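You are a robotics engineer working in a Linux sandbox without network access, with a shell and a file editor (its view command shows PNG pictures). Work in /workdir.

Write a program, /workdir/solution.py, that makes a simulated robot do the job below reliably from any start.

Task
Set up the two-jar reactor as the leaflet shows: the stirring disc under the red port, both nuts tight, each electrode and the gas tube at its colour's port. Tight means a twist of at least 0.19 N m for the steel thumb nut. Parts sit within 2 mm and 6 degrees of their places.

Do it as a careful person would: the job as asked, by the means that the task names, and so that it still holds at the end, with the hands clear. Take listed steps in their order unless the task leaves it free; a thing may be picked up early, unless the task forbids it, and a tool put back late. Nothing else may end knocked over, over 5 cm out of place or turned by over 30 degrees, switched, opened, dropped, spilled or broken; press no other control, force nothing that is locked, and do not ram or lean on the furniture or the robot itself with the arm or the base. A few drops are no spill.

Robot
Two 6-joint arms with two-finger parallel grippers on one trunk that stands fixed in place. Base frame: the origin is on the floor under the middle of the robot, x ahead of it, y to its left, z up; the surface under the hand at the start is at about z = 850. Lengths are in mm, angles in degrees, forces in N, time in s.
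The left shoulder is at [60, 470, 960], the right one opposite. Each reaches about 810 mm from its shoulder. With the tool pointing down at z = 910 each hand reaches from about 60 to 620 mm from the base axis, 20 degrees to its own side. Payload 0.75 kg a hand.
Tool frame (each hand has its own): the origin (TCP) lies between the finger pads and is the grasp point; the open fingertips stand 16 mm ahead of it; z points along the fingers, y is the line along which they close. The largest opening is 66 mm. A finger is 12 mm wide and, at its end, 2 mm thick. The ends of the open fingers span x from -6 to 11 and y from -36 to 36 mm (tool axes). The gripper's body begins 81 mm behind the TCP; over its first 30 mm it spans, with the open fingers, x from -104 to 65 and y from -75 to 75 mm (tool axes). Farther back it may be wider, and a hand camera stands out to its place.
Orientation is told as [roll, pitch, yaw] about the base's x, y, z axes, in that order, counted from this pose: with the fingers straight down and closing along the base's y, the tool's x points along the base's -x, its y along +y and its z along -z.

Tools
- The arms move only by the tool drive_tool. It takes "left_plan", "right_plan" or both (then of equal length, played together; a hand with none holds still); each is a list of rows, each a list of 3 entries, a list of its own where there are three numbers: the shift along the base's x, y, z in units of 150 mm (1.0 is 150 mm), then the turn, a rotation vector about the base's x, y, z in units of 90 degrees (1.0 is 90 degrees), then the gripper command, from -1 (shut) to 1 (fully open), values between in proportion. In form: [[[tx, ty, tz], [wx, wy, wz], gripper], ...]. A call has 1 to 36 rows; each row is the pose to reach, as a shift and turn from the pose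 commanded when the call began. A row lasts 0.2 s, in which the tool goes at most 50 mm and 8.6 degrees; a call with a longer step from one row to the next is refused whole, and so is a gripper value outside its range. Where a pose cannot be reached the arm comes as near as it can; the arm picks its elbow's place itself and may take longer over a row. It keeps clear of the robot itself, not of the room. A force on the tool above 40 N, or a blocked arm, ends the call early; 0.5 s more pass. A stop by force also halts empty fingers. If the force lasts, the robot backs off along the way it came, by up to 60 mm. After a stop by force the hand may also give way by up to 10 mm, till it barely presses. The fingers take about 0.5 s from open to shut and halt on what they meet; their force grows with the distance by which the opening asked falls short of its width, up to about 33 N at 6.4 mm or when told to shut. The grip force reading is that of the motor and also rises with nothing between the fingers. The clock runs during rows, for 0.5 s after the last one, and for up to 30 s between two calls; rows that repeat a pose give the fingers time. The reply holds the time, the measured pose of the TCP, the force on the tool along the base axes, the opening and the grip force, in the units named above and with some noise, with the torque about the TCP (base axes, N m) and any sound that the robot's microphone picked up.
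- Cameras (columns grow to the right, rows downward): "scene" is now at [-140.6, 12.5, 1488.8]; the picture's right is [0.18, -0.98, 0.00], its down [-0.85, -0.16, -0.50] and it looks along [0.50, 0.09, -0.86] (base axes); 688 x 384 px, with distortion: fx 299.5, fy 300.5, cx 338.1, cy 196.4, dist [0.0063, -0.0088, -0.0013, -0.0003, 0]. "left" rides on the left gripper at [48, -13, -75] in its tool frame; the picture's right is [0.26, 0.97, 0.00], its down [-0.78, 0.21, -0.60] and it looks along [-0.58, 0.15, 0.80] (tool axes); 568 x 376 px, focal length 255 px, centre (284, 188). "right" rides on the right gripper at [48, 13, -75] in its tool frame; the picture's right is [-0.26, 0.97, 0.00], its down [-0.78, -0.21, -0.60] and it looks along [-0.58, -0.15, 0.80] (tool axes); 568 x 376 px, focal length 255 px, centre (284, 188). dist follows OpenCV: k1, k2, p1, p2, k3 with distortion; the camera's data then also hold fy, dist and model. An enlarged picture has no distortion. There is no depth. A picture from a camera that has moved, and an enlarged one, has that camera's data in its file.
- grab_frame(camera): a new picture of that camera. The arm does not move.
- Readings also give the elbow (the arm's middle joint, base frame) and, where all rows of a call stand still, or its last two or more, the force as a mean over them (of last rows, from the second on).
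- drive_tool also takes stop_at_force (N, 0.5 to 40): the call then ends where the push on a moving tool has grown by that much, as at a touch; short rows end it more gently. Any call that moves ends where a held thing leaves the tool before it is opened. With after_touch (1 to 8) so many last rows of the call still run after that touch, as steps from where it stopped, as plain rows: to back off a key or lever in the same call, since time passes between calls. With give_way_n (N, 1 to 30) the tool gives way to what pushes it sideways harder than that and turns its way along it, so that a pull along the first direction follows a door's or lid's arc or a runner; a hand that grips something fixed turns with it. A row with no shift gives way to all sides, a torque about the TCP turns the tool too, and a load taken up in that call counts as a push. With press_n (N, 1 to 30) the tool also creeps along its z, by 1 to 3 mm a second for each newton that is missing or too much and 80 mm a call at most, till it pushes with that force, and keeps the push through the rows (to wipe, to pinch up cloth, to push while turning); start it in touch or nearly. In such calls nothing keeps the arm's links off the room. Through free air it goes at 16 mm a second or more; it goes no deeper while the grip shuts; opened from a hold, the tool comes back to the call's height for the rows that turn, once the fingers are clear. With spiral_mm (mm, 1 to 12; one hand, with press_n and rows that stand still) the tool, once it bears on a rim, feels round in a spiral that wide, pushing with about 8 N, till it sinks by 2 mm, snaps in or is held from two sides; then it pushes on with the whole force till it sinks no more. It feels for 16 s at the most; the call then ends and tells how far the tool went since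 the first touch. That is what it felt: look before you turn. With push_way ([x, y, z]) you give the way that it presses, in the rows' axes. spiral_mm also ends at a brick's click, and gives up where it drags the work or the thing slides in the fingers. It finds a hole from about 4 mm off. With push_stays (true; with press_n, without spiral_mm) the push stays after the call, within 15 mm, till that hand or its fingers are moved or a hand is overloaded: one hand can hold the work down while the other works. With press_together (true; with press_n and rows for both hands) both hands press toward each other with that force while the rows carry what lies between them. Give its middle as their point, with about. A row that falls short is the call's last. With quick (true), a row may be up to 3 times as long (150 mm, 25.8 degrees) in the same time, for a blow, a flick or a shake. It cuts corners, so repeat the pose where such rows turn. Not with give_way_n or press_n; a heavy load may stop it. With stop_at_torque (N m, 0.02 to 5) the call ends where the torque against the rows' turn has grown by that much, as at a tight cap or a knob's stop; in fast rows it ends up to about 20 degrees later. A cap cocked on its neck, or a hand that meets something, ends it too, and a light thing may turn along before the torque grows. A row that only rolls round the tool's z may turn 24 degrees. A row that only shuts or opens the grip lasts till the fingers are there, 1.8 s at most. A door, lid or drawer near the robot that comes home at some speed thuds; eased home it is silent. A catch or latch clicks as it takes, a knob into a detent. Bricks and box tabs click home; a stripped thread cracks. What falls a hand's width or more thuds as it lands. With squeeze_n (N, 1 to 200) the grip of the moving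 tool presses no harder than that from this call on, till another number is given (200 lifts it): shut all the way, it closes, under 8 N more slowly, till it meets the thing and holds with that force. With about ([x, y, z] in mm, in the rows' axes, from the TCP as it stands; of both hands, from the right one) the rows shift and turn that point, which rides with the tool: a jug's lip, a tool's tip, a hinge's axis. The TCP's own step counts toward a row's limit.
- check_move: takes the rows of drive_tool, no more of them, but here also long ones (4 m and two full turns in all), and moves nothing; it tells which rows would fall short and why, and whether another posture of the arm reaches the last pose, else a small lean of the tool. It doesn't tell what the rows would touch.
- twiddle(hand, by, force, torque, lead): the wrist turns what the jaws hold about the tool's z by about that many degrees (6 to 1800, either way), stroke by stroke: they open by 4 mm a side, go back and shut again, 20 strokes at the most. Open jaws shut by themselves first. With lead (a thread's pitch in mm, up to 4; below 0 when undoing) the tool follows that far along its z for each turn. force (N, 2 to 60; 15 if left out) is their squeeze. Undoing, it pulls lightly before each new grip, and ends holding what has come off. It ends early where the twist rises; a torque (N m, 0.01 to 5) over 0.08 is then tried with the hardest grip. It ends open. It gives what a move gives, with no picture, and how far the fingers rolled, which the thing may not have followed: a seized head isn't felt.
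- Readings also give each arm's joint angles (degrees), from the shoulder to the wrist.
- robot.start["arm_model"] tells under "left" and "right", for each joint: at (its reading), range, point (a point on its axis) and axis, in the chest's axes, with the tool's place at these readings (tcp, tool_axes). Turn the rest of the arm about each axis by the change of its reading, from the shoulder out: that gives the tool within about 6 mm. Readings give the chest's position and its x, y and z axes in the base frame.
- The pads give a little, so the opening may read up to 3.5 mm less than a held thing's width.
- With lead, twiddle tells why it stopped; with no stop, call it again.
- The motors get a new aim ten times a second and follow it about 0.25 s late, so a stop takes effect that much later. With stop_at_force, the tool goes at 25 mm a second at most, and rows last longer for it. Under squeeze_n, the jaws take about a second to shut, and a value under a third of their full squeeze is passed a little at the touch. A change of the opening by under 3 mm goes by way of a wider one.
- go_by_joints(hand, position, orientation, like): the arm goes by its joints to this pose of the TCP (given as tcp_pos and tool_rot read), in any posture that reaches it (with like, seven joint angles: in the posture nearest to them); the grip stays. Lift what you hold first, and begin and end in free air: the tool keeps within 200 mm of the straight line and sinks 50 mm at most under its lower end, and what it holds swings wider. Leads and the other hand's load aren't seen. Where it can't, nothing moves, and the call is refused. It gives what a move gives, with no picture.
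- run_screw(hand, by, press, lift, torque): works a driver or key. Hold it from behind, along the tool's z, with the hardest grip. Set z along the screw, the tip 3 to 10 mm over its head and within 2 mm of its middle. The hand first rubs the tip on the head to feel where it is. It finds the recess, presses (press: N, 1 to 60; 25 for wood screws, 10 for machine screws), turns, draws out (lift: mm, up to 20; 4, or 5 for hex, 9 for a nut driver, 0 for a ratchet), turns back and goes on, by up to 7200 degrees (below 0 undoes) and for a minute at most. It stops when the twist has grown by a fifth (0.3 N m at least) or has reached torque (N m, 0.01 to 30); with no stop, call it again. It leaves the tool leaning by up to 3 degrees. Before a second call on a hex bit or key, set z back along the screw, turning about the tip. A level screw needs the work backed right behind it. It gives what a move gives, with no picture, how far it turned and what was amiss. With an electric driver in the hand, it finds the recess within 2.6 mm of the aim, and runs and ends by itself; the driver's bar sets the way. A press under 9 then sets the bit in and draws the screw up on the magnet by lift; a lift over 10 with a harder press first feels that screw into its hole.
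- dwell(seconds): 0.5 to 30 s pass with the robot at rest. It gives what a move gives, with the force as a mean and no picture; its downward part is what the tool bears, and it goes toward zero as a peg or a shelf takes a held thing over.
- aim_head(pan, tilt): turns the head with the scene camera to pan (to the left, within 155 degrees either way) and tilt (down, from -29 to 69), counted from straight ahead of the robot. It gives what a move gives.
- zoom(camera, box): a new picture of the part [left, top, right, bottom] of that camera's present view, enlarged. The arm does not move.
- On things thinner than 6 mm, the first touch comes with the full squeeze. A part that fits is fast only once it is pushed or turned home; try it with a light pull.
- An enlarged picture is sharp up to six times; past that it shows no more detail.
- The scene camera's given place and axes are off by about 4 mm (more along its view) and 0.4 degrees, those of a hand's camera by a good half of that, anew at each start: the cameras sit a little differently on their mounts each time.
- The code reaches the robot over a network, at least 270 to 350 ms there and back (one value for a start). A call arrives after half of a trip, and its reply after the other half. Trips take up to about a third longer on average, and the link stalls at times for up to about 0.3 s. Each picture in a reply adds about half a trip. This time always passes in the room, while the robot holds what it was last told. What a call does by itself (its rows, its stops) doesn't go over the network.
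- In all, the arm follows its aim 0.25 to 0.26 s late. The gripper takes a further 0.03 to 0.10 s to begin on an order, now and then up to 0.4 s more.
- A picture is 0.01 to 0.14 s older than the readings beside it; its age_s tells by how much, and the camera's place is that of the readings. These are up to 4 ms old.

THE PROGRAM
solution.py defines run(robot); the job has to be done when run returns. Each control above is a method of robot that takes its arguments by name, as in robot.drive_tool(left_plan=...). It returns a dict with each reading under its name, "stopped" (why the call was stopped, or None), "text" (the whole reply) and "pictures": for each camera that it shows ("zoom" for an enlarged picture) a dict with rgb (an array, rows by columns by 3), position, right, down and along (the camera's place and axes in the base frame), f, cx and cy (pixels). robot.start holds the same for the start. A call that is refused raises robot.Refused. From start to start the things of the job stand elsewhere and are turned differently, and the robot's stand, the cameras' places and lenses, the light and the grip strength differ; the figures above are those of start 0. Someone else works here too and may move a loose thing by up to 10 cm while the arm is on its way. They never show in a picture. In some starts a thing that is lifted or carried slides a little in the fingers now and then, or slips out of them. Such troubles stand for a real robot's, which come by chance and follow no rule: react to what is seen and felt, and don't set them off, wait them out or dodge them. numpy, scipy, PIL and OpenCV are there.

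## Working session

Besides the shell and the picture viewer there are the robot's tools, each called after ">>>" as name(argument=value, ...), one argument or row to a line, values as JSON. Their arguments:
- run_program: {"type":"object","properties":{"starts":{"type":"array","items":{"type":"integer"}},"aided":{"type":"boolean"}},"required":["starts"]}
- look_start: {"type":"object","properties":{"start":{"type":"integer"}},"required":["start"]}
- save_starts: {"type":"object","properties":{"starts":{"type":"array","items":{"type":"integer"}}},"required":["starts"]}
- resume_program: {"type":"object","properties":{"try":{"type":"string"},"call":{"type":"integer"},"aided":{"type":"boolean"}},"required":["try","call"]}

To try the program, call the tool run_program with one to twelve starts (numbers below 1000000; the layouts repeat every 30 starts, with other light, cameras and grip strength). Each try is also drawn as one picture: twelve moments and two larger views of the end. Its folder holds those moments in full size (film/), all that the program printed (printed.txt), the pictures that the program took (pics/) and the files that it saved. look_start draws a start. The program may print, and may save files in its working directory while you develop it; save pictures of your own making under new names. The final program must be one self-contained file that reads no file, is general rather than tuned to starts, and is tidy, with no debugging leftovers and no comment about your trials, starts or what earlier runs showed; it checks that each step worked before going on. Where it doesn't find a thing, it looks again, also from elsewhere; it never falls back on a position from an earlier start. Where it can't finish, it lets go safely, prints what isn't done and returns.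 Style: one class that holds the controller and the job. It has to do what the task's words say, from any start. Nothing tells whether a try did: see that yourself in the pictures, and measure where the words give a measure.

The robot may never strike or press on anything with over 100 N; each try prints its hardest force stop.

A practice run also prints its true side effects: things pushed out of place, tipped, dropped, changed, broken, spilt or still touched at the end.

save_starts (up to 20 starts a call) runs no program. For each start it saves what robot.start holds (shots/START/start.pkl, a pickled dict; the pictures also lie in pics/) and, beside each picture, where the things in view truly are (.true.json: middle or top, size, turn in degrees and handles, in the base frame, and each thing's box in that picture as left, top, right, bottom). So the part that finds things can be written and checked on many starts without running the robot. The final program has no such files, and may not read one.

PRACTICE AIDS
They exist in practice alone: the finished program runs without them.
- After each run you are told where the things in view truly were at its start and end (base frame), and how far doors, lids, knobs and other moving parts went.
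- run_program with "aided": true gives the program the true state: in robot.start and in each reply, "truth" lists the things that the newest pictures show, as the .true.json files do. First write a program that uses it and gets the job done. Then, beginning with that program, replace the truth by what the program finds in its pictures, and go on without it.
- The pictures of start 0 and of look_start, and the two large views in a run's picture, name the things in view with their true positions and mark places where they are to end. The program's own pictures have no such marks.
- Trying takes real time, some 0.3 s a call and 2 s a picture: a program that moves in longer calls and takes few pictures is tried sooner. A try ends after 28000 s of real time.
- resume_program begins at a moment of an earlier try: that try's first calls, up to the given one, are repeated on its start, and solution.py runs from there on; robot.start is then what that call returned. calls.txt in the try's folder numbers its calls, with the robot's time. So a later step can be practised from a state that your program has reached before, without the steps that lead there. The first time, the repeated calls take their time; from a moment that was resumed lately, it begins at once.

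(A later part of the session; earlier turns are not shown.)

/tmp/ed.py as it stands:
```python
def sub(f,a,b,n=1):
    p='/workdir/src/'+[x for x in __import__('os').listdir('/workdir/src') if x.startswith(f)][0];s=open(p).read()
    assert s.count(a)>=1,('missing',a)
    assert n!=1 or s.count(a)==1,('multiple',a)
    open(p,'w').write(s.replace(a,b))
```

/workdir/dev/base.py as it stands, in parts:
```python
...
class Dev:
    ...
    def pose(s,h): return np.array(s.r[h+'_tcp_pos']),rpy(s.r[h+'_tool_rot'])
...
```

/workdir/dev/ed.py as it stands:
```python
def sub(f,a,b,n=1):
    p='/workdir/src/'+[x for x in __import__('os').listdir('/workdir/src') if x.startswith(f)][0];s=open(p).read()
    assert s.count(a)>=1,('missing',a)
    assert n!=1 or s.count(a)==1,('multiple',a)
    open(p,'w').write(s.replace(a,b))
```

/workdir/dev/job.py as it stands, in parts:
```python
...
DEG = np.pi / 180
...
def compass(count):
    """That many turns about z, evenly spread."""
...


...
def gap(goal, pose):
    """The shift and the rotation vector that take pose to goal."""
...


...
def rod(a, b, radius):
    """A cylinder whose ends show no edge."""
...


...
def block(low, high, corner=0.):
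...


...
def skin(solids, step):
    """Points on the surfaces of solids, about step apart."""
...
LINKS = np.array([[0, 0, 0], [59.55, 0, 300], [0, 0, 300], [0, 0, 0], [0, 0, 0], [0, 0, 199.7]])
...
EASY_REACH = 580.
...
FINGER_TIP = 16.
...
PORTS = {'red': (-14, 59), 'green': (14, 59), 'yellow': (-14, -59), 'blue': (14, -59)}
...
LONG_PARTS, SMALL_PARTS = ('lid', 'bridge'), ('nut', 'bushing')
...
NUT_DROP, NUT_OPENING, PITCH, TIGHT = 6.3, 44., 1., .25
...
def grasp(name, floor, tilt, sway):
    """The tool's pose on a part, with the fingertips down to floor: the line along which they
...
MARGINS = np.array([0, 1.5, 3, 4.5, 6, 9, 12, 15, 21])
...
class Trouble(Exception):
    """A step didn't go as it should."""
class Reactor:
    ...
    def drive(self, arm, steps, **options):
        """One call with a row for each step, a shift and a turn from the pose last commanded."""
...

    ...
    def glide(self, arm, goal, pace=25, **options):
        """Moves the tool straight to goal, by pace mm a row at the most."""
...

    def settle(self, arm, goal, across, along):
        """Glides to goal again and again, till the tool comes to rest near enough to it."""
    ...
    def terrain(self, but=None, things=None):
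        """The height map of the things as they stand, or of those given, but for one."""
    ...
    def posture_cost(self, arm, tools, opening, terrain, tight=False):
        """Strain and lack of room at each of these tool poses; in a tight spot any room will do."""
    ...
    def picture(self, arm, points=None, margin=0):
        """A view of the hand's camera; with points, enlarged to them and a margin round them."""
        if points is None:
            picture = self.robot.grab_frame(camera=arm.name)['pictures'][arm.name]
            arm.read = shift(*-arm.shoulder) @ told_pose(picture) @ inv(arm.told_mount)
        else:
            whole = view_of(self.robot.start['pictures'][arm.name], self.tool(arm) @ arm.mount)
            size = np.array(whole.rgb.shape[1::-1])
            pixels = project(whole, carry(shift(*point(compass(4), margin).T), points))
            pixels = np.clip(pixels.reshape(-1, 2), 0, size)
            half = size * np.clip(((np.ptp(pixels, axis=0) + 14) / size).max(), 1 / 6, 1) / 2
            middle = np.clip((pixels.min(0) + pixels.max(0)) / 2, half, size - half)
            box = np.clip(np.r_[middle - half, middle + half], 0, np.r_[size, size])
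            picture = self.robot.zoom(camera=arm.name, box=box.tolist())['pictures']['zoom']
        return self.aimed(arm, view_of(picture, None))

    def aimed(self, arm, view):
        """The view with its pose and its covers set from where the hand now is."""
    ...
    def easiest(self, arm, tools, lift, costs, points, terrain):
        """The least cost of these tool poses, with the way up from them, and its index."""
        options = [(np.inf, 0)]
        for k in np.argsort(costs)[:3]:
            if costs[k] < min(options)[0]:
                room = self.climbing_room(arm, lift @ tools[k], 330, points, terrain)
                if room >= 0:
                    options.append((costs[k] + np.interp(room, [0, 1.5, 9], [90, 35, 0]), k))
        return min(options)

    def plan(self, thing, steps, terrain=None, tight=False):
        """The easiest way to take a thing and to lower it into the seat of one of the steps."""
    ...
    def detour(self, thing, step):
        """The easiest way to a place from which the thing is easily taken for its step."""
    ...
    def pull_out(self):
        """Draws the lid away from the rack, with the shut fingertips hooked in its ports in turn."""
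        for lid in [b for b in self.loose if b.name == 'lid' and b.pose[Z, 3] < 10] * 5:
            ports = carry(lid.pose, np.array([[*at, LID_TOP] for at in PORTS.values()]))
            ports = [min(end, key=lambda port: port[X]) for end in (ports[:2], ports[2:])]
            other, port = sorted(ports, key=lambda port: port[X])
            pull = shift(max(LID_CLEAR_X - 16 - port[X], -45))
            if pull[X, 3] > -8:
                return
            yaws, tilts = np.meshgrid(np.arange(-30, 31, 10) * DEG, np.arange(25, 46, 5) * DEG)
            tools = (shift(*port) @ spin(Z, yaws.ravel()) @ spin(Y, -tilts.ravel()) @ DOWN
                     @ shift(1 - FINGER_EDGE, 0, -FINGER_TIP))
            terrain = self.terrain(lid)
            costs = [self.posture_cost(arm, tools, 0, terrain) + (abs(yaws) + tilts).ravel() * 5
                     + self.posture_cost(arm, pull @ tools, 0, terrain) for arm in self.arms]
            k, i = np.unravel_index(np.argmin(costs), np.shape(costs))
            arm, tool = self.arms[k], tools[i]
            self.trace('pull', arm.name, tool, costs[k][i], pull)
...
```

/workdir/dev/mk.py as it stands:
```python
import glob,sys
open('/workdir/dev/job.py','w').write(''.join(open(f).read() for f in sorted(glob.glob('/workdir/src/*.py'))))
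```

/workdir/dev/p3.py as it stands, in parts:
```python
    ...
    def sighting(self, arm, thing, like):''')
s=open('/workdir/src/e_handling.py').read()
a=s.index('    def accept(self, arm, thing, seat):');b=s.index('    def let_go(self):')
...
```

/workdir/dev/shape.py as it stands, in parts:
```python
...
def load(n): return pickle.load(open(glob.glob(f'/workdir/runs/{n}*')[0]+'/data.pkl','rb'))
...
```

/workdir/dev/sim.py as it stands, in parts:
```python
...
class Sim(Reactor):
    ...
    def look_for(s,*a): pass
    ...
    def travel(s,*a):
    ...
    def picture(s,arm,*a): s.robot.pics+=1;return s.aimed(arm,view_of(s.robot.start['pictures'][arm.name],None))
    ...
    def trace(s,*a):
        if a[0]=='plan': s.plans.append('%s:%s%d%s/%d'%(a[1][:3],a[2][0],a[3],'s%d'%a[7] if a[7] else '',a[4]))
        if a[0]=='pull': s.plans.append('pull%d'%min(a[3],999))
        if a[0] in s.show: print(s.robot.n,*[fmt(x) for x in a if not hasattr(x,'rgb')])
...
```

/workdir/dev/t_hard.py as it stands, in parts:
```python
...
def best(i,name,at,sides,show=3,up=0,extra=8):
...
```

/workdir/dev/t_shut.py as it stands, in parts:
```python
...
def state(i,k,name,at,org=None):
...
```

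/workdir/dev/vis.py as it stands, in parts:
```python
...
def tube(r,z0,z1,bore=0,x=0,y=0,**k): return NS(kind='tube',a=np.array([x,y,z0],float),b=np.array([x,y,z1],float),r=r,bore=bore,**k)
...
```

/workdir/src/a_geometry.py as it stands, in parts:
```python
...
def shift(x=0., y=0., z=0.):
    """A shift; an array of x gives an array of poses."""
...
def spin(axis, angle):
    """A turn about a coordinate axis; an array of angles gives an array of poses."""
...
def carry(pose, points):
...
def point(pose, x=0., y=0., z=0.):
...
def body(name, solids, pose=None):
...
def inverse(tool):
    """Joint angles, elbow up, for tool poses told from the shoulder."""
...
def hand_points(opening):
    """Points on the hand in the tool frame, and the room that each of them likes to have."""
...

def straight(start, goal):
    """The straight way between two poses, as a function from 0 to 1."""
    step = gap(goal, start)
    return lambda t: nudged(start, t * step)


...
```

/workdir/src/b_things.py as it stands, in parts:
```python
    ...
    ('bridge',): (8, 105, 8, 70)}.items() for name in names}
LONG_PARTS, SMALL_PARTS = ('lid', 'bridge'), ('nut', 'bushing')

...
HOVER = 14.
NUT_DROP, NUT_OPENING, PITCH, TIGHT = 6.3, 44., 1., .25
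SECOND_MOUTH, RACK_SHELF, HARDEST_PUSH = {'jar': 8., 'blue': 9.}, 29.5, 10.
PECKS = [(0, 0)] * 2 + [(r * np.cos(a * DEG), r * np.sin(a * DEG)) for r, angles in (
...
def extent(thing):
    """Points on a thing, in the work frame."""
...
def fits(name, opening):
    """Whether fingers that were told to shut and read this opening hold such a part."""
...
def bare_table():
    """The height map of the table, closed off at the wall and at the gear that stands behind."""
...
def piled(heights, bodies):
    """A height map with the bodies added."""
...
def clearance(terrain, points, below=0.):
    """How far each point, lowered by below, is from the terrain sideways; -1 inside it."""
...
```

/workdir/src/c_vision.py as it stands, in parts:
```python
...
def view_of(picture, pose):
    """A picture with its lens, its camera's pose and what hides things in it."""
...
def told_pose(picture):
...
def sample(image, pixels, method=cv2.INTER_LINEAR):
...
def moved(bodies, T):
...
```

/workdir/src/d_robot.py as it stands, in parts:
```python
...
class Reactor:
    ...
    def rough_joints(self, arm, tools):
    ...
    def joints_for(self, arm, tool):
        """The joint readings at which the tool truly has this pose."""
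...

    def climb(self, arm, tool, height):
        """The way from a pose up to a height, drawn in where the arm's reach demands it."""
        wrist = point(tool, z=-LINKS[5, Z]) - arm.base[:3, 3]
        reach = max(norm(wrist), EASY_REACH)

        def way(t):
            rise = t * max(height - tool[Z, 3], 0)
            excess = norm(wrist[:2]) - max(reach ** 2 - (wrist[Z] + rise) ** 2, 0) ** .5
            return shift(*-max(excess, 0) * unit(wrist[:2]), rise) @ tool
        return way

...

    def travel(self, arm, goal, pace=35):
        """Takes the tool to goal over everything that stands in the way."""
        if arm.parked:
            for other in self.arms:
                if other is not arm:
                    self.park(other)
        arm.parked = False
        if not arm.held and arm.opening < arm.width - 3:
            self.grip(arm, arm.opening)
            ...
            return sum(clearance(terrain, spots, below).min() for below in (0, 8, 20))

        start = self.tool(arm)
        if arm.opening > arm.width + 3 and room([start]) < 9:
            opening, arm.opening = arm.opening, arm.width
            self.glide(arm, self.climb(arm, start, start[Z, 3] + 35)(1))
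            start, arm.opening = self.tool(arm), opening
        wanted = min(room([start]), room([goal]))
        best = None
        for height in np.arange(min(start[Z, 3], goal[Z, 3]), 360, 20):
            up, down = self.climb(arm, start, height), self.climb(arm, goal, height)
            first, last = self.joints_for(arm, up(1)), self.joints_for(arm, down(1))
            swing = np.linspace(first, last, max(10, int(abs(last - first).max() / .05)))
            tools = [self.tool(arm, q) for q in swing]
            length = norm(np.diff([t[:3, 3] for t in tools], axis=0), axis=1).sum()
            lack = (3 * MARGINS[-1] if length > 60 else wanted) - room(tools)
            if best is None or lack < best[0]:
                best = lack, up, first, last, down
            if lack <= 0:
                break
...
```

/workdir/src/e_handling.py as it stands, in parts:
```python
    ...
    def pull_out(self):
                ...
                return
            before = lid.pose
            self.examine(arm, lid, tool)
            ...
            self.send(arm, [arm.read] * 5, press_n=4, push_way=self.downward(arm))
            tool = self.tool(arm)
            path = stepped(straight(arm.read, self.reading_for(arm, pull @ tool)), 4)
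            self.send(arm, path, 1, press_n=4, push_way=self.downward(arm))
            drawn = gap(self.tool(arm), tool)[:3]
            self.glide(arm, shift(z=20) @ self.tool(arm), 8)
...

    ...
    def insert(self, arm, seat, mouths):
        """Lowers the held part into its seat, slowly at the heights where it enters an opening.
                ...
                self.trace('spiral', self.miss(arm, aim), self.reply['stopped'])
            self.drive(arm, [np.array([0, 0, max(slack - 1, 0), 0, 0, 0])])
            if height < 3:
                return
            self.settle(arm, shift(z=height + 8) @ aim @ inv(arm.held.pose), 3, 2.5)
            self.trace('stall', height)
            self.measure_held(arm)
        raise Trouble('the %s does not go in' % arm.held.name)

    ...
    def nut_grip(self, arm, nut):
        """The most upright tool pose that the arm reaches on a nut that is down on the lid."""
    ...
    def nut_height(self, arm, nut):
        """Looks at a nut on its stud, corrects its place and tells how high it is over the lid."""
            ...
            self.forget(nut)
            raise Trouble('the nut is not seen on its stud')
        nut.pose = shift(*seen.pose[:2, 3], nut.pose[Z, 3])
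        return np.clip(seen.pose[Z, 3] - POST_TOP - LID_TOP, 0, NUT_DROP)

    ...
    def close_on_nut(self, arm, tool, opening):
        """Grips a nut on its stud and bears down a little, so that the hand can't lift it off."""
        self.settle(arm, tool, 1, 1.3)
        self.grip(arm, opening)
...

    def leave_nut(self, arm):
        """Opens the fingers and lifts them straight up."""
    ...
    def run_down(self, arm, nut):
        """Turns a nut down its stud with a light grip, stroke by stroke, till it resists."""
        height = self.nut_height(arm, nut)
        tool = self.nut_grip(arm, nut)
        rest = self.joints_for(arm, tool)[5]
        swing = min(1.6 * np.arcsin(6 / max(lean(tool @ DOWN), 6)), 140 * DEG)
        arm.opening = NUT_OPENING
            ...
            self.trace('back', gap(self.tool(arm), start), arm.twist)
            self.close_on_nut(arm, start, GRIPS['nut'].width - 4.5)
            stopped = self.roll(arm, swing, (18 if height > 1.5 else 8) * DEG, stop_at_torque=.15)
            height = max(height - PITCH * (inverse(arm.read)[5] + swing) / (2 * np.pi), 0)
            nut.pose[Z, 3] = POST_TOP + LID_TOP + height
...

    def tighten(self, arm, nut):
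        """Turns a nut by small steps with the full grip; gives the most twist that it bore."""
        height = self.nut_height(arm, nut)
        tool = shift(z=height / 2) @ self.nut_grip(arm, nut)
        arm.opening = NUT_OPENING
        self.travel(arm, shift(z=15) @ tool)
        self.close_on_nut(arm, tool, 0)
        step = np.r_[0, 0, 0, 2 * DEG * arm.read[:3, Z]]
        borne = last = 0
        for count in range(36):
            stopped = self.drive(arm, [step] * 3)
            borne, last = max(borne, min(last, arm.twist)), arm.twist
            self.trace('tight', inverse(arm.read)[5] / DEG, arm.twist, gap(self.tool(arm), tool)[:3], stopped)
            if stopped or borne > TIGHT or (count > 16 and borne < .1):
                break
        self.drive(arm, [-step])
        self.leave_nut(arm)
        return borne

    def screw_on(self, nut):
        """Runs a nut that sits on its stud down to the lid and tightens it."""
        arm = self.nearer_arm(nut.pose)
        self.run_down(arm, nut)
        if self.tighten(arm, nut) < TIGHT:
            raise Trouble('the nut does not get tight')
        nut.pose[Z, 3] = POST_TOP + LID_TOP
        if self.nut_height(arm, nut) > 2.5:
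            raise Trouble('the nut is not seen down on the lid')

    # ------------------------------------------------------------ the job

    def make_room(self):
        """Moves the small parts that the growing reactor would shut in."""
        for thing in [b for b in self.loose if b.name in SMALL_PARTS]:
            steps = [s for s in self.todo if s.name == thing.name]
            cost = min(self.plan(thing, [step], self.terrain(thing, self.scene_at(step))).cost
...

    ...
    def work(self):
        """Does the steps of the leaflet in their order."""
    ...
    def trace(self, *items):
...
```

View /workdir/runs/036_start46/film.png

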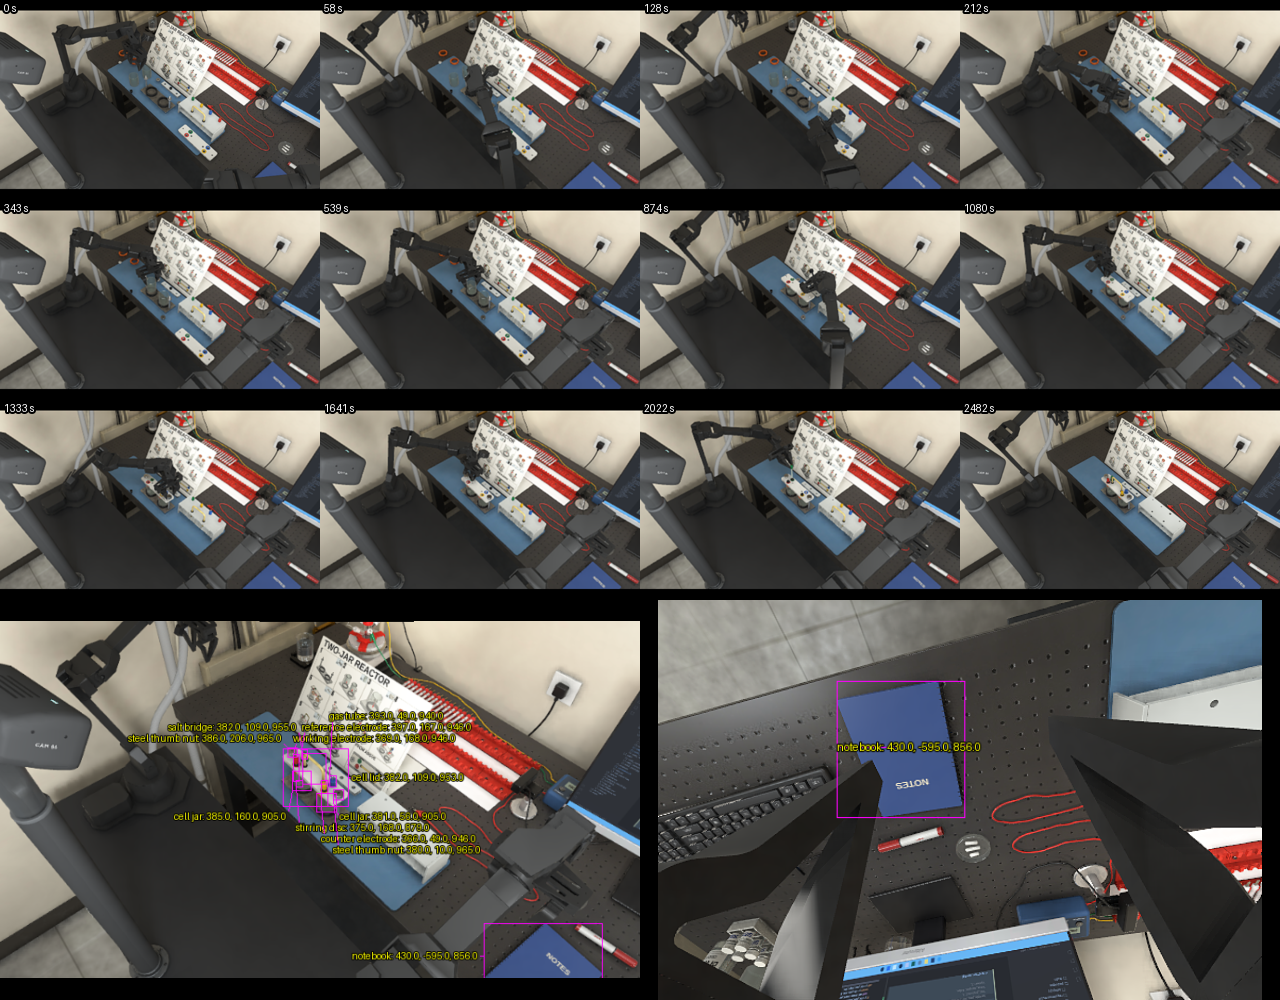

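```bash
cd /workdir/dev; cat > /tmp/e1.py <<'E'
import sys;sys.path.insert(0,'/workdir/dev')
from ed import sub
sub('d',"""            arm.read = shift(*-arm.shoulder) @ told_pose(picture) @ inv(arm.told_mount)
        else:""","""        else:""")
sub('d',"""        return self.aimed(arm, view_of(picture, None))""","""        arm.read = shift(*-arm.shoulder) @ told_pose(picture) @ inv(arm.told_mount)
        return self.aimed(arm, view_of(picture, None))""")
sub('e',"""        tool = self.tool(arm)
        thing, = moved([arm.held], tool)
        view = self.picture(arm, extent(thing), 5)
""","""        view = self.picture(arm, carry(self.tool(arm), extent(arm.held)), 5)
        tool = self.tool(arm)
        thing, = moved([arm.held], tool)
""")
sub('e',"""        \"\"\"Grips a nut on its stud and bears down a little, so that the hand can't lift it off.\"\"\"
""","""        \"\"\"Grips a nut on its stud.\"\"\"
""")
sub('e',"""on its stud')
        self.glide(arm, shift(z=-1) @ self.tool(arm))
""","""on its stud')
""")
sub('e',"""stroke by stroke, till it resists.\"\"\"
""","""stroke by stroke, till it resists.

        The hand bears down a little, so that it can't lift the nut off before the thread takes.
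        \"\"\"
""")
sub('e',"""GRIPS['nut'].width - 4.5)
""","""GRIPS['nut'].width - 4.5)
            self.glide(arm, shift(z=-1) @ self.tool(arm))
""")
s=open('/workdir/src/e_handling.py').read()
a=s.index("    def tighten(");b=s.index("    def screw_on(")
sub('e',s[a:b],'''    def tighten(self, arm, nut):
        """Turns a nut by small steps with the full grip; gives the most twist that it bore.

        A weak grip slips on the knurl, so it is taken anew, each time nearer to the pads' edge.
        """
        height = self.nut_height(arm, nut)
        borne = 0
        for inset in (1.5, 0, -2):
            tool = shift(z=height / 2 - 1.5) @ self.nut_grip(arm, nut) @ shift(-inset)
            arm.opening = NUT_OPENING
            self.travel(arm, shift(z=15) @ tool)
            self.close_on_nut(arm, tool, 0)
            step = 2 * DEG * np.r_[-inset * arm.read[:3, Y], arm.read[:3, Z]]
            last = 0
            for _ in range(25):
                stopped = self.drive(arm, [step] * 2)
                borne, last = max(borne, (last + arm.twist) / 2), arm.twist
                self.trace('tight', inverse(arm.read)[5] / DEG, arm.twist, gap(self.tool(arm), tool)[:3], stopped)
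                if stopped or borne > WANTED_TWIST or not fits('nut', arm.width):
                    break
            self.leave_nut(arm)
            if borne > LEAST_TWIST or borne < LEAST_TWIST / 2:
                break
        return borne

''')
sub('e',"""        if self.tighten(arm, nut) < TIGHT:
            raise Trouble('the nut does not get tight')
""","""        twist = self.tighten(arm, nut)
        if twist < LEAST_TWIST:
            raise Trouble('the nut does not get tight')
""")
sub('e',"""down on the lid')
""","""down on the lid')
        print('A nut is tightened with %.2f N m.' % twist)
""")
sub('b',"""NUT_DROP, NUT_OPENING, PITCH, TIGHT = 6.3, 44., 1., .25
""","""NUT_DROP, NUT_OPENING, PITCH = 6.3, 44., 1.
# Twists as read, in N m: they leave a margin over 0.19 for the wrist's friction and for noise.
LEAST_TWIST, WANTED_TWIST = .245, .28
""")
sub('e',"""would shut in.\"\"\"
""","""would shut in.\"\"\"
        self.look_for(SMALL_PARTS)
""")
sub('e',"""            self.drive(arm, [np.array([0, 0, max(slack - 1, 0), 0, 0, 0])])
            if height < 3:
                return
            self.settle(arm, shift(z=height + 8) @ aim @ inv(arm.held.pose), 3, 2.5)
            self.trace('stall', height)
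""","""            tips = carry(inv(seat) @ self.tool(arm), fingertips(arm.width))[:, Z].min()
            on_tips = tips < mouths[0] + 2 and arm.held.name not in ON_STUDS
            self.drive(arm, [np.array([0, 0, max(slack - 1, 0), 0, 0, 0])])
            if height < 3 or (on_tips and height < mouths[0] / 2):
                return
            self.settle(arm, shift(z=height + 8) @ aim @ inv(arm.held.pose), 3, 2.5)
            self.trace('stall', height)
            if on_tips:
                raise Trouble('the %s has slid too deep into the fingers' % arm.held.name)
""")
sub('b',"LONG_PARTS, SMALL_PARTS = ('lid', 'bridge'), ('nut', 'bushing')","LONG_PARTS, SMALL_PARTS, ON_STUDS = ('lid', 'bridge'), ('nut', 'bushing'), ('lid', 'nut')")
sub('a',"""def straight(""","""def fingertips(opening):
    points = hand_points(opening)[0]
    return points[points[:, Z] == FINGER_TIP]


def straight(""")
E
python3 /tmp/e1.py && python3 mk.py
cat > sim2.py <<'E'
"""sim.py with the layout moved to another stand position: args i:x:y"""
from sim import *
for a in sys.argv[1:]:
    i,x,y=map(int,a.split(':'));t=time.process_time();s=Sim(i);s.plans=[]
    for arm in s.arms: arm.base=shift(*arm.shoulder-np.r_[x,y,856])
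    s.ground=piled(bare_table(),[s.board,s.shades[1],*[body('base',[tube(105,-110,-50),tube(70,-50,60)],arm.base) for arm in s.arms]])
    print('==',a)
    try: s.work()
    except KeyboardInterrupt: pass
    print(' '.join(s.plans),'| t %d cpu %d'%(s.robot.t,time.process_time()-t),flush=True)
E
(timeout 400 python3 sim2.py 1:435:160 4:385:160 5:285:-40 > /tmp/s1.out 2>&1 &  timeout 400 python3 sim2.py 13:435:110 6:335:-40 8:335:160 > /tmp/s2.out 2>&1; wait); cut -c1-420 /tmp/s1.out /tmp/s2.out
```

```text
== 1:435:160
A nut is tightened with 0.40 N m.
A nut is tightened with 0.40 N m.
All steps of the leaflet are done.
pull2 pull2 nut:l30/6 jar:l0/0 jar:l0/0 dis:l0/0 col:l0/0 col:l0/0 lid:l-25/10 nut:l-5/0 nut:l15/1 bus:l5/0 bus:l10/0 bus:l5/0 gre:l-60/18 red:r-50/36 red:l-55/19 blu:r-35/38 blu:l50/13 yel:r-40/23 yel:r-55/14 bri:l70/24 | t 1322 cpu 13
== 4:385:160
A nut is tightened with 0.40 N m.
A nut is tightened with 0.40 N m.
All steps of the leaflet are done.
pull2 pull2 nut:l-15/1 jar:l0/0 jar:l0/0 dis:l0/0 col:l0/0 col:l0/0 lid:r-10/33 lid:l40/32 nut:l0/0 nut:l5/0 bus:l0/0 bus:l5/0 bus:l-40/38 gre:l-45/9 red:r35/17 red:l-45/9 blu:r40/20 yel:l-60/17 bri:l55/16 | t 1242 cpu 17
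== 5:285:-40
A nut is tightened with 0.40 N m.
A nut is tightened with 0.40 N m.
All steps of the leaflet are done.
nut:r-15/1 jar:l20/2 jar:l0/0 dis:l-5/0 col:l25/2 col:l0/0 lid:r0/0 nut:l-5/0 nut:r10/0 bus:r10/0 bus:r-20/2 bus:r-30/6 gre:r20/1 red:r20/1 blu:r5/0 yel:r5/0 bri:r10/0 | t 1076 cpu 11
== 13:435:110
A nut is tightened with 0.40 N m.
   ! 302 nut range [-51.0  55.0  16.0   0.0 106.0 140.0]
A nut is tightened with 0.40 N m.
All steps of the leaflet are done.
nut:l5/2 nut:l45/19 jar:l10/0 jar:l0/0 dis:l0/0 col:l10/0 col:l0/0 lid:l40/18 nut:l10/0 nut:l20/2 bus:l0/0 bus:l10/0 bus:l15/1 gre:r40/20 gre:l25/3 red:r40/19 red:l25/3 blu:r40/9 yel:r-40/11 bri:r70/22 | t 1367 cpu 13
== 6:335:-40
A nut is tightened with 0.40 N m.
Mishap: a nut is not found.
pull9 pull2 jar:l25/3 jar:l-5/0 dis:l5/0 col:l30/4 col:l5/0 lid:r5/0 nut:l-5/0 | t 485 cpu 9
== 8:335:160
A nut is tightened with 0.40 N m.
A nut is tightened with 0.40 N m.
All steps of the leaflet are done.
pull2 pull2 bus:r-35s24/36 jar:l0/0 jar:l0/0 dis:l0/0 col:l0/0 col:l0/0 lid:l20/1 nut:l-5/0 nut:l5/13 bus:l5/0 bus:l15/2 bus:r-35/16 gre:l30/4 red:r35/17 red:l5/0 blu:r40/8 yel:r-45/9 bri:l-45/11 | t 1245 cpu 15
```

```bash
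cd /workdir/dev; grep -H " screw " ../runs/*/log.txt | awk '$5>0' | cut -c1-100; cat > /tmp/e2.py <<'E'
import sys;sys.path.insert(0,'/workdir/dev')
from ed import sub
sub('e',"shift(z=12) @ tool)[2] > 30 * DEG","shift(z=21) @ tool)[2] > 25 * DEG")
sub('e',"shift(z=25) @ self.tool(arm), 8)","shift(z=17) @ self.tool(arm), 8)")
sub('e',"shift(z=height + 20) @ tool)","shift(z=height + 16) @ tool)")
E
python3 /tmp/e2.py; python3 mk.py; sed -i "s/        if a\[0\]=='pull':/        if a[0]=='screw' and a[2]>1: s.plans.append('screw%d'%a[2])\n        if a[0]=='pull':/" sim.py
python3 - <<'E' > /tmp/jobs
import random
random.seed(1)
P=[(x,y) for x in (285,335,385,435) for y in (-40,10,60,110,160)]
for i in range(20):
    for x,y in random.sample(P,3): print('%d:%d:%d'%(i,x,y))
E
(python3 sim2.py $(head -30 /tmp/jobs) > /tmp/s1.out 2>&1 & python3 sim2.py $(tail -30 /tmp/jobs) > /tmp/s2.out 2>&1; wait); cat /tmp/s1.out /tmp/s2.out | grep -v "tightened\|All steps" | awk '/^==/{h=$0;next} /Mishap|!|Stopped|Error/{print h, substr($0,1,230); bad=1; next} {o=""; for(i=1;i<=NF;i++){n=split($i,a,"/"); if((n==2&&a[2]>45)||$i~/screw|pull999/)o=o" "$i}; if(o!="")print h,o}'
```

```text
../runs/026_start1/log.txt:621 1042s screw right 8.00 5.21
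../runs/026_start15/log.txt:525 970s screw left 4.00 5.01
../runs/029_start10/log.txt:576 1146s screw right 5.00 6.13
../runs/029_start16/log.txt:577 1134s screw left 4.00 6.15
../runs/036_start45/log.txt:402 799s screw left 3.00 5.93
../runs/036_start46/log.txt:588 1211s screw left 4.00 6.30
== 0:435:110  bus:r40s4/173 screw3
== 1:435:-40  screw1
== 2:385:160    ! 190 lid range [ -57.0   31.0   44.0   15.0  122.0 -127.0]
== 2:385:160  bus:r50s20/178
== 2:435:-40  bus:r15s-16/56 screw1
== 3:435:-40  screw1
== 4:285:-40 Mishap: there is no way to take the lid.
== 4:285:-40  pull999 pull999 pull999 pull999 pull999 pull999 pull999
== 4:385:110    ! 152 lid range [ 56.0  22.0  68.0 -25.0 122.0 -41.0]
== 4:385:110  screw3
== 5:435:160 Mishap: there is no way to take the bushing.
== 5:385:160  bus:r35s12/136
== 6:335:110 Mishap: a nut is not found.
== 6:335:60 Mishap: a nut is not found.
== 6:285:110 Mishap: a nut is not found.
== 7:435:110    ! 305 nut range [-51.0  57.0  12.0   0.0 108.0  -0.0]
== 7:435:110  screw3
== 8:435:60 Mishap: there is no way to take the bushing.
== 8:435:60  screw6
== 8:435:160 Mishap: there is no way to take the bushing.
== 8:435:160  bus:r35s8/194
== 9:385:110  screw3
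== 10:285:-40 Mishap: there is no way to take the lid.
== 10:285:-40  pull999 pull999 pull999 pull999 pull999 pull999 pull999
== 10:435:10  bus:r-5s-8/50 bus:r15s-12/49
== 11:385:160  bus:r40s16/80
== 11:435:-40  screw1
== 11:435:60    ! 303 nut range [ 49.0  50.0  15.0  -1.0 105.0   3.0]
== 11:435:60    ! 321 nut range [ 49.0  55.0  15.0  -0.0 110.0 140.0]
== 11:435:60    ! 336 nut range [ 49.0  54.0  17.0   0.0 109.0 140.0]
== 11:435:60    ! 431 nut range [ 49.0  58.0  12.0  -0.0 111.0   0.0]
== 11:435:60  bus:r40s16/74
== 12:435:160 Mishap: there is no way to take the bushing.
== 14:385:110  screw3
== 14:435:60    ! 301 nut range [ 49.0  49.0  16.0  -1.0 104.0   3.0]
== 14:435:60    ! 319 nut range [ 49.0  54.0  17.0  -0.0 109.0 140.0]
== 14:435:60    ! 429 nut range [ 49.0  55.0  18.0  -0.0 108.0   0.0]
== 16:435:10 Mishap: there is no way to take the bushing.
== 16:435:10  nut:l45/54
== 17:385:110  screw3
== 18:435:160 Mishap: there is no way to take the bushing.
== 18:435:-40  screw1
== 19:435:10  nut:r30s4/51
```

```bash
cd /workdir/dev; python3 - <<'E'
from wrap import *
db=pickle.load(open('db.pkl','rb'))
for i in range(20):
    org,L=db[i];out=[]
    for n,T in L:
        p=T[:2,3];b=p+org[:2];d=min(norm(b-[60,470]),norm(b-[60,-470]))
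        if n not in (*PORTS,'bridge') and (p[0]>120 or d>590 or n=='lid'): out.append('%s(%d,%d)=base(%d,%d) d%d'%(n,*p,*b,d))
    print(i,org[:2],'; '.join(out))
E
```

```text
0 [285.0  10.0] lid(-42,-265)=base(242,-255) d281; bushing(150,-198)=base(435,-188) d469
1 [435.0  60.0] bushing(100,1)=base(535,61) d627; lid(-41,-265)=base(393,-205) d425; nut(91,-113)=base(526,-53) d625
2 [385.0  10.0] lid(-15,-302)=base(369,-292) d356; bushing(136,-233)=base(521,-223) d522
3 [385.0 -40.0] lid(-28,-298)=base(356,-338) d324; bushing(148,-213)=base(533,-253) d520
4 [385.0  10.0] bushing(101,-50)=base(486,-40) d605; lid(-32,-327)=base(352,-317) d329
5 [385.0  10.0] bushing(61,-4)=base(446,5) d603; lid(-65,-262)=base(319,-252) d338; bushing(167,-172)=base(552,-162) d580
6 [285.0  10.0] lid(-41,-265)=base(243,-255) d282; bushing(143,-235)=base(428,-225) d442; bushing(197,-423)=base(482,-413) d426
7 [285.0 110.0] lid(-41,-263)=base(243,-153) d365
8 [285.0  60.0] collar(131,360)=base(416,420) d359; lid(-41,-264)=base(243,-204) d323; bushing(165,-233)=base(450,-173) d490; bushing(125,-257)=base(410,-197) d444
9 [335.0  60.0] bushing(164,318)=base(499,378) d449; lid(-41,-265)=base(293,-205) d352
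10 [435.0  60.0] nut(93,-103)=base(528,-43) d633; lid(-33,-322)=base(401,-262) d400; bushing(152,-177)=base(587,-117) d634; bushing(136,-299)=base(571,-239) d560
11 [285.0  10.0] lid(-41,-265)=base(243,-255) d282; bushing(165,-159)=base(450,-149) d505
12 [335.0 110.0] lid(-40,-265)=base(294,-155) d392; bushing(165,-154)=base(500,-44) d612
13 [435.0  10.0] nut(71,8)=base(506,18) d634; lid(-61,-254)=base(373,-244) d386
14 [285.0  10.0] lid(-42,-265)=base(242,-255) d281
15 [435.0 -40.0] lid(-7,-245)=base(427,-285) d411; nut(72,118)=base(507,78) d593; bushing(170,-157)=base(605,-197) d609; bushing(144,-196)=base(579,-236) d569
16 [385.0 110.0] lid(-34,-338)=base(350,-228) d377; bushing(124,-137)=base(509,-27) d630; nut(67,-108)=base(452,1) d610
17 [285.0 160.0] lid(-41,-265)=base(243,-105) d408
18 [335.0  60.0] lid(-41,-264)=base(293,-204) d353; bushing(145,-251)=base(480,-191) d504
19 [285.0  60.0] lid(-41,-265)=base(243,-205) d321; nut(173,-165)=base(458,-105) d540
```

```bash
cd /workdir/dev; cat > t_map.py <<'E'
from t_shut import *
name=sys.argv[1];k=int(sys.argv[2])
for a in sys.argv[3:]:
    org=tuple(map(int,a.split(':')));t0=time.time();print('==',org,'y from -130 down by 25')
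    for x in (122,130,140,152,166,185):
        row=''
        for y in range(-130,-340,-25):
            b=np.add((x,y),org)
            if min(norm(b-[60,470]),norm(b-[60,-470]))>637 or (y>-145 and 126<x): row+='    .';continue
            s,t=state(7,k,name,(x,y),org);step=[q for q in s.todo if q.name==name][-1]
            c=s.plan(t,[step]).cost
            if c>60: c=min(c,s.detour(t,step).cost)
            row+=' %4.0f'%c
        print(x,row,flush=True)
    print('%ds'%(time.time()-t0))
E
(python3 t_map.py bushing 0 435:-40 435:60 435:160 > /tmp/s1.out 2>&1 & python3 t_map.py bushing 0 385:10 385:110 335:160 > /tmp/s2.out 2>&1; wait); cat /tmp/s1.out /tmp/s2.out
```

```text
== (435, -40) y from -130 down by 25
122    75  inf  inf  inf  inf  inf  inf  inf  176
130     .  127  176   93  102  100  109  105  100
140     .   49   47   43   36   48   43   47   33
152     .   33   30   46   46   27   20   15   11
166     .   30   37   42   20   17    4    2    3
185     .   36   14    9   12    3    1    2    1
85s
== (435, 60) y from -130 down by 25
122     .  inf  inf  inf  inf  inf  inf  inf  inf
130     .  inf  inf  inf  221  229  102  104  105
140     .    .  240  207  109   98   49   47   35
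152     .    .  187   56   58   50   37   27   14
166     .    .    .   50   32   37   56   18   12
185     .    .    .    .   31   30   24   29    3
94s
== (435, 160) y from -130 down by 25
122     .    .    .    .    .  inf  inf  inf  inf
130     .    .    .    .    .  inf  inf  inf  inf
140     .    .    .    .    .    .  inf  187   88
152     .    .    .    .    .    .  170   71   30
166     .    .    .    .    .    .    .   62   17
185     .    .    .    .    .    .    .    .   28
29s
== (385, 10) y from -130 down by 25
122    62  178  156   64   53   47   38   49   28
130     .   75   71   37   59   22   23   15   16
140     .   29   45   12   19   13    9    5    3
152     .   37   21   10    5    1    2    1    0
166     .   20   14    5    1    0    0    0    0
185     .   12    9    4    1    0    0    0    0
43s
== (385, 110) y from -130 down by 25
122    42  inf  inf  inf  inf  inf  156   78   33
130     .  inf  229  105   95   85   39   42   34
140     .  192   90   49   38   34   60   24   22
152     .    .   57   30   50   16   21    5    5
166     .    .   37   53   34   16   17    8    3
185     .    .    .   21   27   16    3    6    3
74s
== (335, 160) y from -130 down by 25
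122    39  inf  inf  inf  inf   61   38   33   25
130     .  227  167   72   56   32   44   28   27
140     .   73   47   29   57   30    9    7    6
152     .   44   33   28   18    5    9    5    4
166     .    .   24   32   20    8    4    4    4
185     .    .    .   13    8    5    4    4    4
60s
```

```bash
cd /workdir/dev; cat > t_map2.py <<'E'
from t_shut import *
import job
B=[block((-18, -75, -105), (18, 75, -81)), block((-33, -38, -140), (25, 38, -81)),block((45, -23, -92), (65, 23, -70)), block((-104, -21, -135), (-50, 21, -86)),rod((0, 0, -140), (0, 0, -235), 36)]
def opts(s,t,sways,opening=23):
    arm=s.arms[1];terrain=s.terrain(t);best=[]
    for sway in sways:
        floor=18-4.3-8*abs(np.sin(sway*DEG))
        for tilt in range(-60,61,5):
            c=s.posture_cost(arm,t.pose@compass(72)@grasp('bushing',floor,tilt*DEG,sway*DEG),opening,terrain,True)
            if np.isfinite(c.min()): best.append((round(c.min()),tilt,sway,int(c.argmin()*5)))
    return min(best) if best else None
for a in sys.argv[1:]:
    ox,oy,x,y=map(int,a.split(':'));s,t=state(7,0,'bushing',(x,y),(ox,oy));out=[]
    job.HAND_BODY=skin(B,12);out+=['now',opts(s,t,range(-24,25,4)),'sway',opts(s,t,[-48,-40,-32,32,40,48]),'shut',opts(s,t,range(-48,49,6),0)]
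    job.HAND_BODY=skin(B[:2]+[block((45,3,-92),(65,23,-70))]+B[3:],12);out+=['cam',opts(s,t,range(-24,25,4))]
    job.HAND_BODY=skin(B,12);s.loose=[t];out+=['norods',opts(s,t,range(-24,25,4))]
    print(a,*out,flush=True)
E
(python3 t_map2.py 435:-40:124:-180 435:-40:124:-257 435:60:125:-257 435:60:130:-180 435:10:124:-137 > /tmp/s1.out 2>&1 & python3 t_map2.py 385:110:124:-180 385:110:124:-230 335:160:124:-180 435:160:130:-280 435:160:140:-280 > /tmp/s2.out 2>&1; wait); cat /tmp/s1.out /tmp/s2.out
```

```text
435:-40:124:-180 now (49, 20, -24, 180) sway (166, -30, 32, 345) shut (34, 45, 18, 105) cam (33, -15, 24, 0) norods (33, -15, 24, 0)
435:-40:124:-257 now (35, -15, 4, 0) sway (56, -30, 32, 350) shut (24, 35, 18, 105) cam (23, -20, 16, 355) norods (12, -20, 24, 0)
435:60:125:-257 now (161, -20, 24, 350) sway (165, 25, -32, 170) shut (41, 40, 18, 100) cam (155, -10, 20, 5) norods (38, -15, 24, 0)
435:60:130:-180 now None sway None shut (162, -35, -6, 280) cam None norods None
435:10:124:-137 now (151, 10, 24, 250) sway (183, -15, -32, 75) shut (147, 45, -18, 340) cam (139, -5, -20, 65) norods (139, -5, -20, 65)
385:110:124:-180 now (172, 15, -24, 180) sway (48, 30, -40, 170) shut (36, 20, -36, 180) cam (171, -10, 24, 0) norods (171, -10, 24, 0)
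385:110:124:-230 now (38, 20, -20, 180) sway (29, 35, -40, 170) shut (19, 55, 36, 100) cam (21, -20, 24, 0) norods (21, -20, 24, 0)
335:160:124:-180 now (153, 15, -24, 180) sway (33, 25, -32, 175) shut (14, 45, 18, 105) cam (39, -15, 24, 0) norods (39, -15, 24, 0)
435:160:130:-280 now None sway None shut (178, 30, 6, 95) cam None norods None
435:160:140:-280 now (137, 5, -24, 180) sway None shut (54, -25, -6, 270) cam (137, 5, -24, 180) norods (119, 5, -24, 180)
```

```bash
cd /workdir/dev; cat > /tmp/e3.py <<'E'
import sys;sys.path.insert(0,'/workdir/dev')
from ed import sub
s=open('/workdir/src/d_robot.py').read()
a=s.index("    def climb(");b=s.index("    def travel(")
sub('d',s[a:b],'''    def climb(self, arm, tool, height, slant=0):
        """The way from a pose up to a height, drawn in where the arm's reach demands it.

        With slant it first goes that many times as far to the arm's own side as it is drawn in.
        """
        wrist = point(tool, z=-LINKS[5, Z]) - arm.base[:3, 3]
        reach, span = max(norm(wrist), EASY_REACH), norm(wrist[:2])

        def way(t):
            lift = t * max(height - tool[Z, 3], 0)
            excess = max(span - max(reach ** 2 - (wrist[Z] + lift) ** 2, 0) ** .5, 0)
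            aside = spin(Z, arm.side * min(slant * excess, 110) / span)
            drawn = point(aside, *wrist[:2] * (1 - excess / span))
            return shift(*(drawn - wrist)[:2], lift) @ tool
        return way

    def climbing_room(self, arm, tool, points, terrain):
        """The least room of the points where the best way up leaves the vertical, and its slant."""
        best = -np.inf, 0
        for slant in (0, 1.3, 2.8):
            way = self.climb(arm, tool, 330, slant)
            tools = np.array(list(map(way, np.linspace(0, 1, 16))))
            tools = tools[norm(tools[:, :2, 3] - tool[:2, 3], axis=1) > 1]
            room = clearance(terrain, carry(tools, points)).min(initial=MARGINS[-1])
            if room > best[0]:
                best = room, slant
            if room >= 9:
                break
        return best

''')
sub('d',"""        best = None
        for height in np.arange(min(start[Z, 3], goal[Z, 3]), 360, 20):
            up, down = self.climb(arm, start, height), self.climb(arm, goal, height)
""","""        ends = [(end, self.climbing_room(arm, end, points, terrain)[1]) for end in (start, goal)]
        best = None
        for height in np.arange(min(start[Z, 3], goal[Z, 3]), 360, 20):
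            up, down = (self.climb(arm, end, height, slant) for end, slant in ends)
""")
sub('e',"self.climbing_room(arm, lift @ tools[k], 330, points, terrain)","self.climbing_room(arm, lift @ tools[k], points, terrain)[0]")
sub('e',"""            if self.joints_for(arm, shift(z=21) @ tool)[2] > 25 * DEG:
""","""            over = shift(z=21) @ tool
            if min(self.rough_joints(arm, over)[2], self.joints_for(arm, over)[2]) > 25 * DEG:
""")
sub('e',"np.arange(-30, 31, 10) * DEG, np.arange(25, 46, 5) * DEG","np.arange(-80, 81, 10) * DEG, np.arange(25, 46, 5) * DEG")
E
python3 /tmp/e3.py; python3 mk.py
(python3 t_map.py bushing 0 435:-40 435:60 > /tmp/s1.out 2>&1 & (python3 t_map.py bushing 0 385:110; python3 sim2.py 4:285:-40 10:285:-40 15:285:-40 15:285:10 16:435:10 8:435:60 11:435:60 7:435:110 | grep -v "tightened\|All steps") > /tmp/s2.out 2>&1; wait); cut -c1-330 /tmp/s1.out /tmp/s2.out
```

```text
== (435, -40) y from -130 down by 25
122    75  209  303  225  213  157  227  249  176
130     .   92  141   67   73   53   55   67   70
140     .   49   47   43   36   48   41   33   30
152     .   33   30   46   46   27   20   15   11
166     .   30   37   42   20   17    4    2    3
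185     .   36   14    9   12    3    1    2    1
75s
== (435, 60) y from -130 down by 25
122     .  inf  inf  inf  inf  inf  269  260  238
130     .  inf  inf  inf  186  205   67   69   75
140     .    .  226  207   95   98   49   47   35
152     .    .  182   56   58   50   37   27   14
166     .    .    .   50   32   37   56   18   12
185     .    .    .    .   31   30   24   29    3
99s
== (385, 110) y from -130 down by 25
122    42  inf  inf  225  104   93   78   64   33
130     .  inf  201   77   60   53   34   29   37
140     .  178   76   49   38   33   46   24   15
152     .    .   54   30   50   16   21    5    5
166     .    .   37   53   34   16   17    8    3
185     .    .    .   21   27   16    3    6    3
66s
== 4:285:-40
pull16 pull6 nut:r-10/0 jar:l20/2 jar:l0/0 dis:l0/0 col:l25/2 col:l0/0 lid:r5/2 nut:l-5/0 nut:r10/0 bus:l0/0 bus:r10/0 bus:r-40/38 gre:r20/1 red:r20/1 blu:r5/0 yel:r5/0 bri:r10/0 | t 1131 cpu 20
== 10:285:-40
pull24 pull6 nut:r-10/0 jar:l20/2 jar:l0/0 dis:l0/0 col:l25/2 col:l-5/0 lid:r5/2 nut:l-5/0 nut:r10/0 bus:l0/0 bus:r-25/2 bus:r-30/4 gre:r20/1 red:r20/1 blu:r5/0 yel:r5/0 bri:r10/0 | t 1138 cpu 14
== 15:285:-40
pull8 pull2 pull2 pull8 nut:r-10/0 jar:l20/2 jar:l0/0 dis:l0/0 col:l25/2 col:l-10/0 lid:r0/0 nut:l10/0 nut:r10/0 bus:l0/0 bus:r-25/3 bus:r-30/4 gre:r20/1 red:r20/1 blu:r5/0 yel:r5/0 bri:r10/0 | t 1169 cpu 14
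== 15:285:10
pull4 pull2 pull2 pull5 nut:r-10/0 jar:l10/0 jar:l0/0 dis:l0/0 col:l10/0 col:l-10/0 lid:r10/0 nut:l10/0 nut:r10/0 bus:l0/0 bus:r-25/3 bus:r-30/4 gre:r30/4 red:r30/4 blu:r5/0 yel:r10/0 bri:r20/2 | t 1169 cpu 14
== 16:435:10
Mishap: there is no way to take the bushing.
pull3 pull5 bus:l30/5 nut:l45/54 jar:l30/4 jar:l10/0 dis:l10/0 col:l30/4 col:l10/0 lid:r-30/4 nut:l15/1 nut:l40/8 bus:l15/1 bus:l25/2 | t 825 cpu 17
== 8:435:60
pull3 pull2 nut:l-20/5 bus:r25/36 bus:r-10s16/214 jar:l20/1 jar:l0/0 dis:l0/0 col:l20/1 col:l5/0 lid:r-40/16 nut:l-10/0 nut:r15/2 screw6 bus:l5/0 bus:l15/1 bus:l45/21 gre:r35/13 gre:l-35/7 red:r-60/17 blu:r35/5 yel:r30/4 bri:r-55/14 | t 1300 cpu 20
== 11:435:60
pull3 pull2 bus:r40s16/74 nut:l45/13 jar:l20/1 jar:l0/0 dis:l0/0 col:l20/1 col:l0/0 lid:r-40/16 nut:l10/0 nut:r15/1 screw6 bus:l5/0 bus:l0/0 bus:l20/2 gre:r35/13 gre:l-35/7 red:r-60/17 blu:r35/5 yel:r30/4 bri:r-55/14 | t 1249 cpu 17
== 7:435:110
pull2 pull2 nut:l40/10 bus:l10/1 jar:l10/0 jar:l0/0 dis:l0/0 col:l10/0 col:l0/0 lid:l40/24 nut:l-5/0 nut:l20/2 screw10 bus:l0/0 bus:l5/0 bus:l15/1 gre:r40/20 gre:l25/3 red:r40/18 red:l25/3 blu:r40/9 yel:r-40/11 bri:r70/22 | t 1375 cpu 16
```

```bash
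cd /workdir/dev; cat > fin.py <<'E'
"""job.py without the development hooks -> /workdir/dev/final.py"""
import re
s=open('/workdir/dev/job.py').read()
s=re.sub(r"\n    def (trace|checkpoint|step_done)\(.*\):\n        pass\n","",s)
s=''.join(l for l in s.splitlines(True) if not re.match(r"\s+(self\.(trace|checkpoint|step_done)\(|view\.found = |found\[-1\]\.share = )",l))
open('/workdir/dev/final.py','w').write(s)
for i,l in enumerate(s.split('\n')):
    if len(l)>100: print(i+1,len(l),l)
import ast,collections
t=ast.parse(s);c=collections.Counter(re.findall(r'\w+',s))
names={n.name for n in ast.walk(t) if isinstance(n,ast.FunctionDef)}|{n.id for n in ast.walk(t) if isinstance(n,ast.Name) and isinstance(n.ctx,ast.Store)}|{n.attr for n in ast.walk(t) if isinstance(n,ast.Attribute) and isinstance(n.ctx,ast.Store)}
print('used once',[n for n in names if c[n]==1])
top={n.name for n in t.body if isinstance(n,ast.FunctionDef)}
for f in ast.walk(t):
    if isinstance(f,ast.FunctionDef):
        st={n.id for n in ast.walk(f) if isinstance(n,ast.Name) and isinstance(n.ctx,ast.Store)}|{a.arg for a in f.args.args};ld={n.id for n in ast.walk(f) if isinstance(n,ast.Name) and isinstance(n.ctx,ast.Load)}
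        if st-ld-{'_'}: print('unused in',f.name,st-ld-{'_'})
        if st&top: print('shadows in',f.name,st&top)
print(s.count('\n'),'lines')
E
python3 fin.py
```

```text
468 101     (1.4, (0, 180, 60, 240, 120, 300)), (2.7, (0, 180, 90, 270, 45, 225, 135, 315))) for a in angles]
766 104         count = int(min(60 * len(best) ** .5 * np.maximum(2 * scatter * sizes / reach, 1).prod(), 5000))
771 103         u, v = (np.clip(pixels[..., k] + .5, 0, view.rgb.shape[1 - k] - 1).astype(int) for k in (0, 1))
842 102         shares[here] = np.einsum('ijk,jk->i', sample(view.maps['soft'], pixels), normals) / len(shown)
1065 101                 lag = np.clip(lag + eager * (inverse(path[0]) - joints), -FRICTION_LAG, FRICTION_LAG)
1402 103         turns = spin(Z, np.arange(-90, 91, 45)[:, None] * DEG) @ spin(Y, np.array([15, -5, -30]) * DEG)
1417 101         """Looks from one place after another, where most is yet unseen, till the parts are found."""
1514 101         return [[place(name, back @ pose, 0) for spot in SPARE_SPOTS for pose in shift(*spot) @ poses
1579 101         """Draws the lid away from the rack, with the shut fingertips hooked in its ports in turn."""
1753 101         """Puts the held part into a seat of that depth, or on the ground; gives it as it is left."""
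1811 101             passed += found.score * found.count > FLAT_MATCH if disc else confirms(thing.name, found)
used once ['__init__', 'run']
shadows in framed {'place'}
shadows in finger_edges {'edges'}
shadows in fit {'matched'}
shadows in note {'place'}
unused in tool {'self'}
unused in rough_joints {'self'}
unused in check_hold {'self'}
unused in climb {'self'}
shadows in picture {'middle'}
unused in find_fingers {'self'}
2084 lines
```

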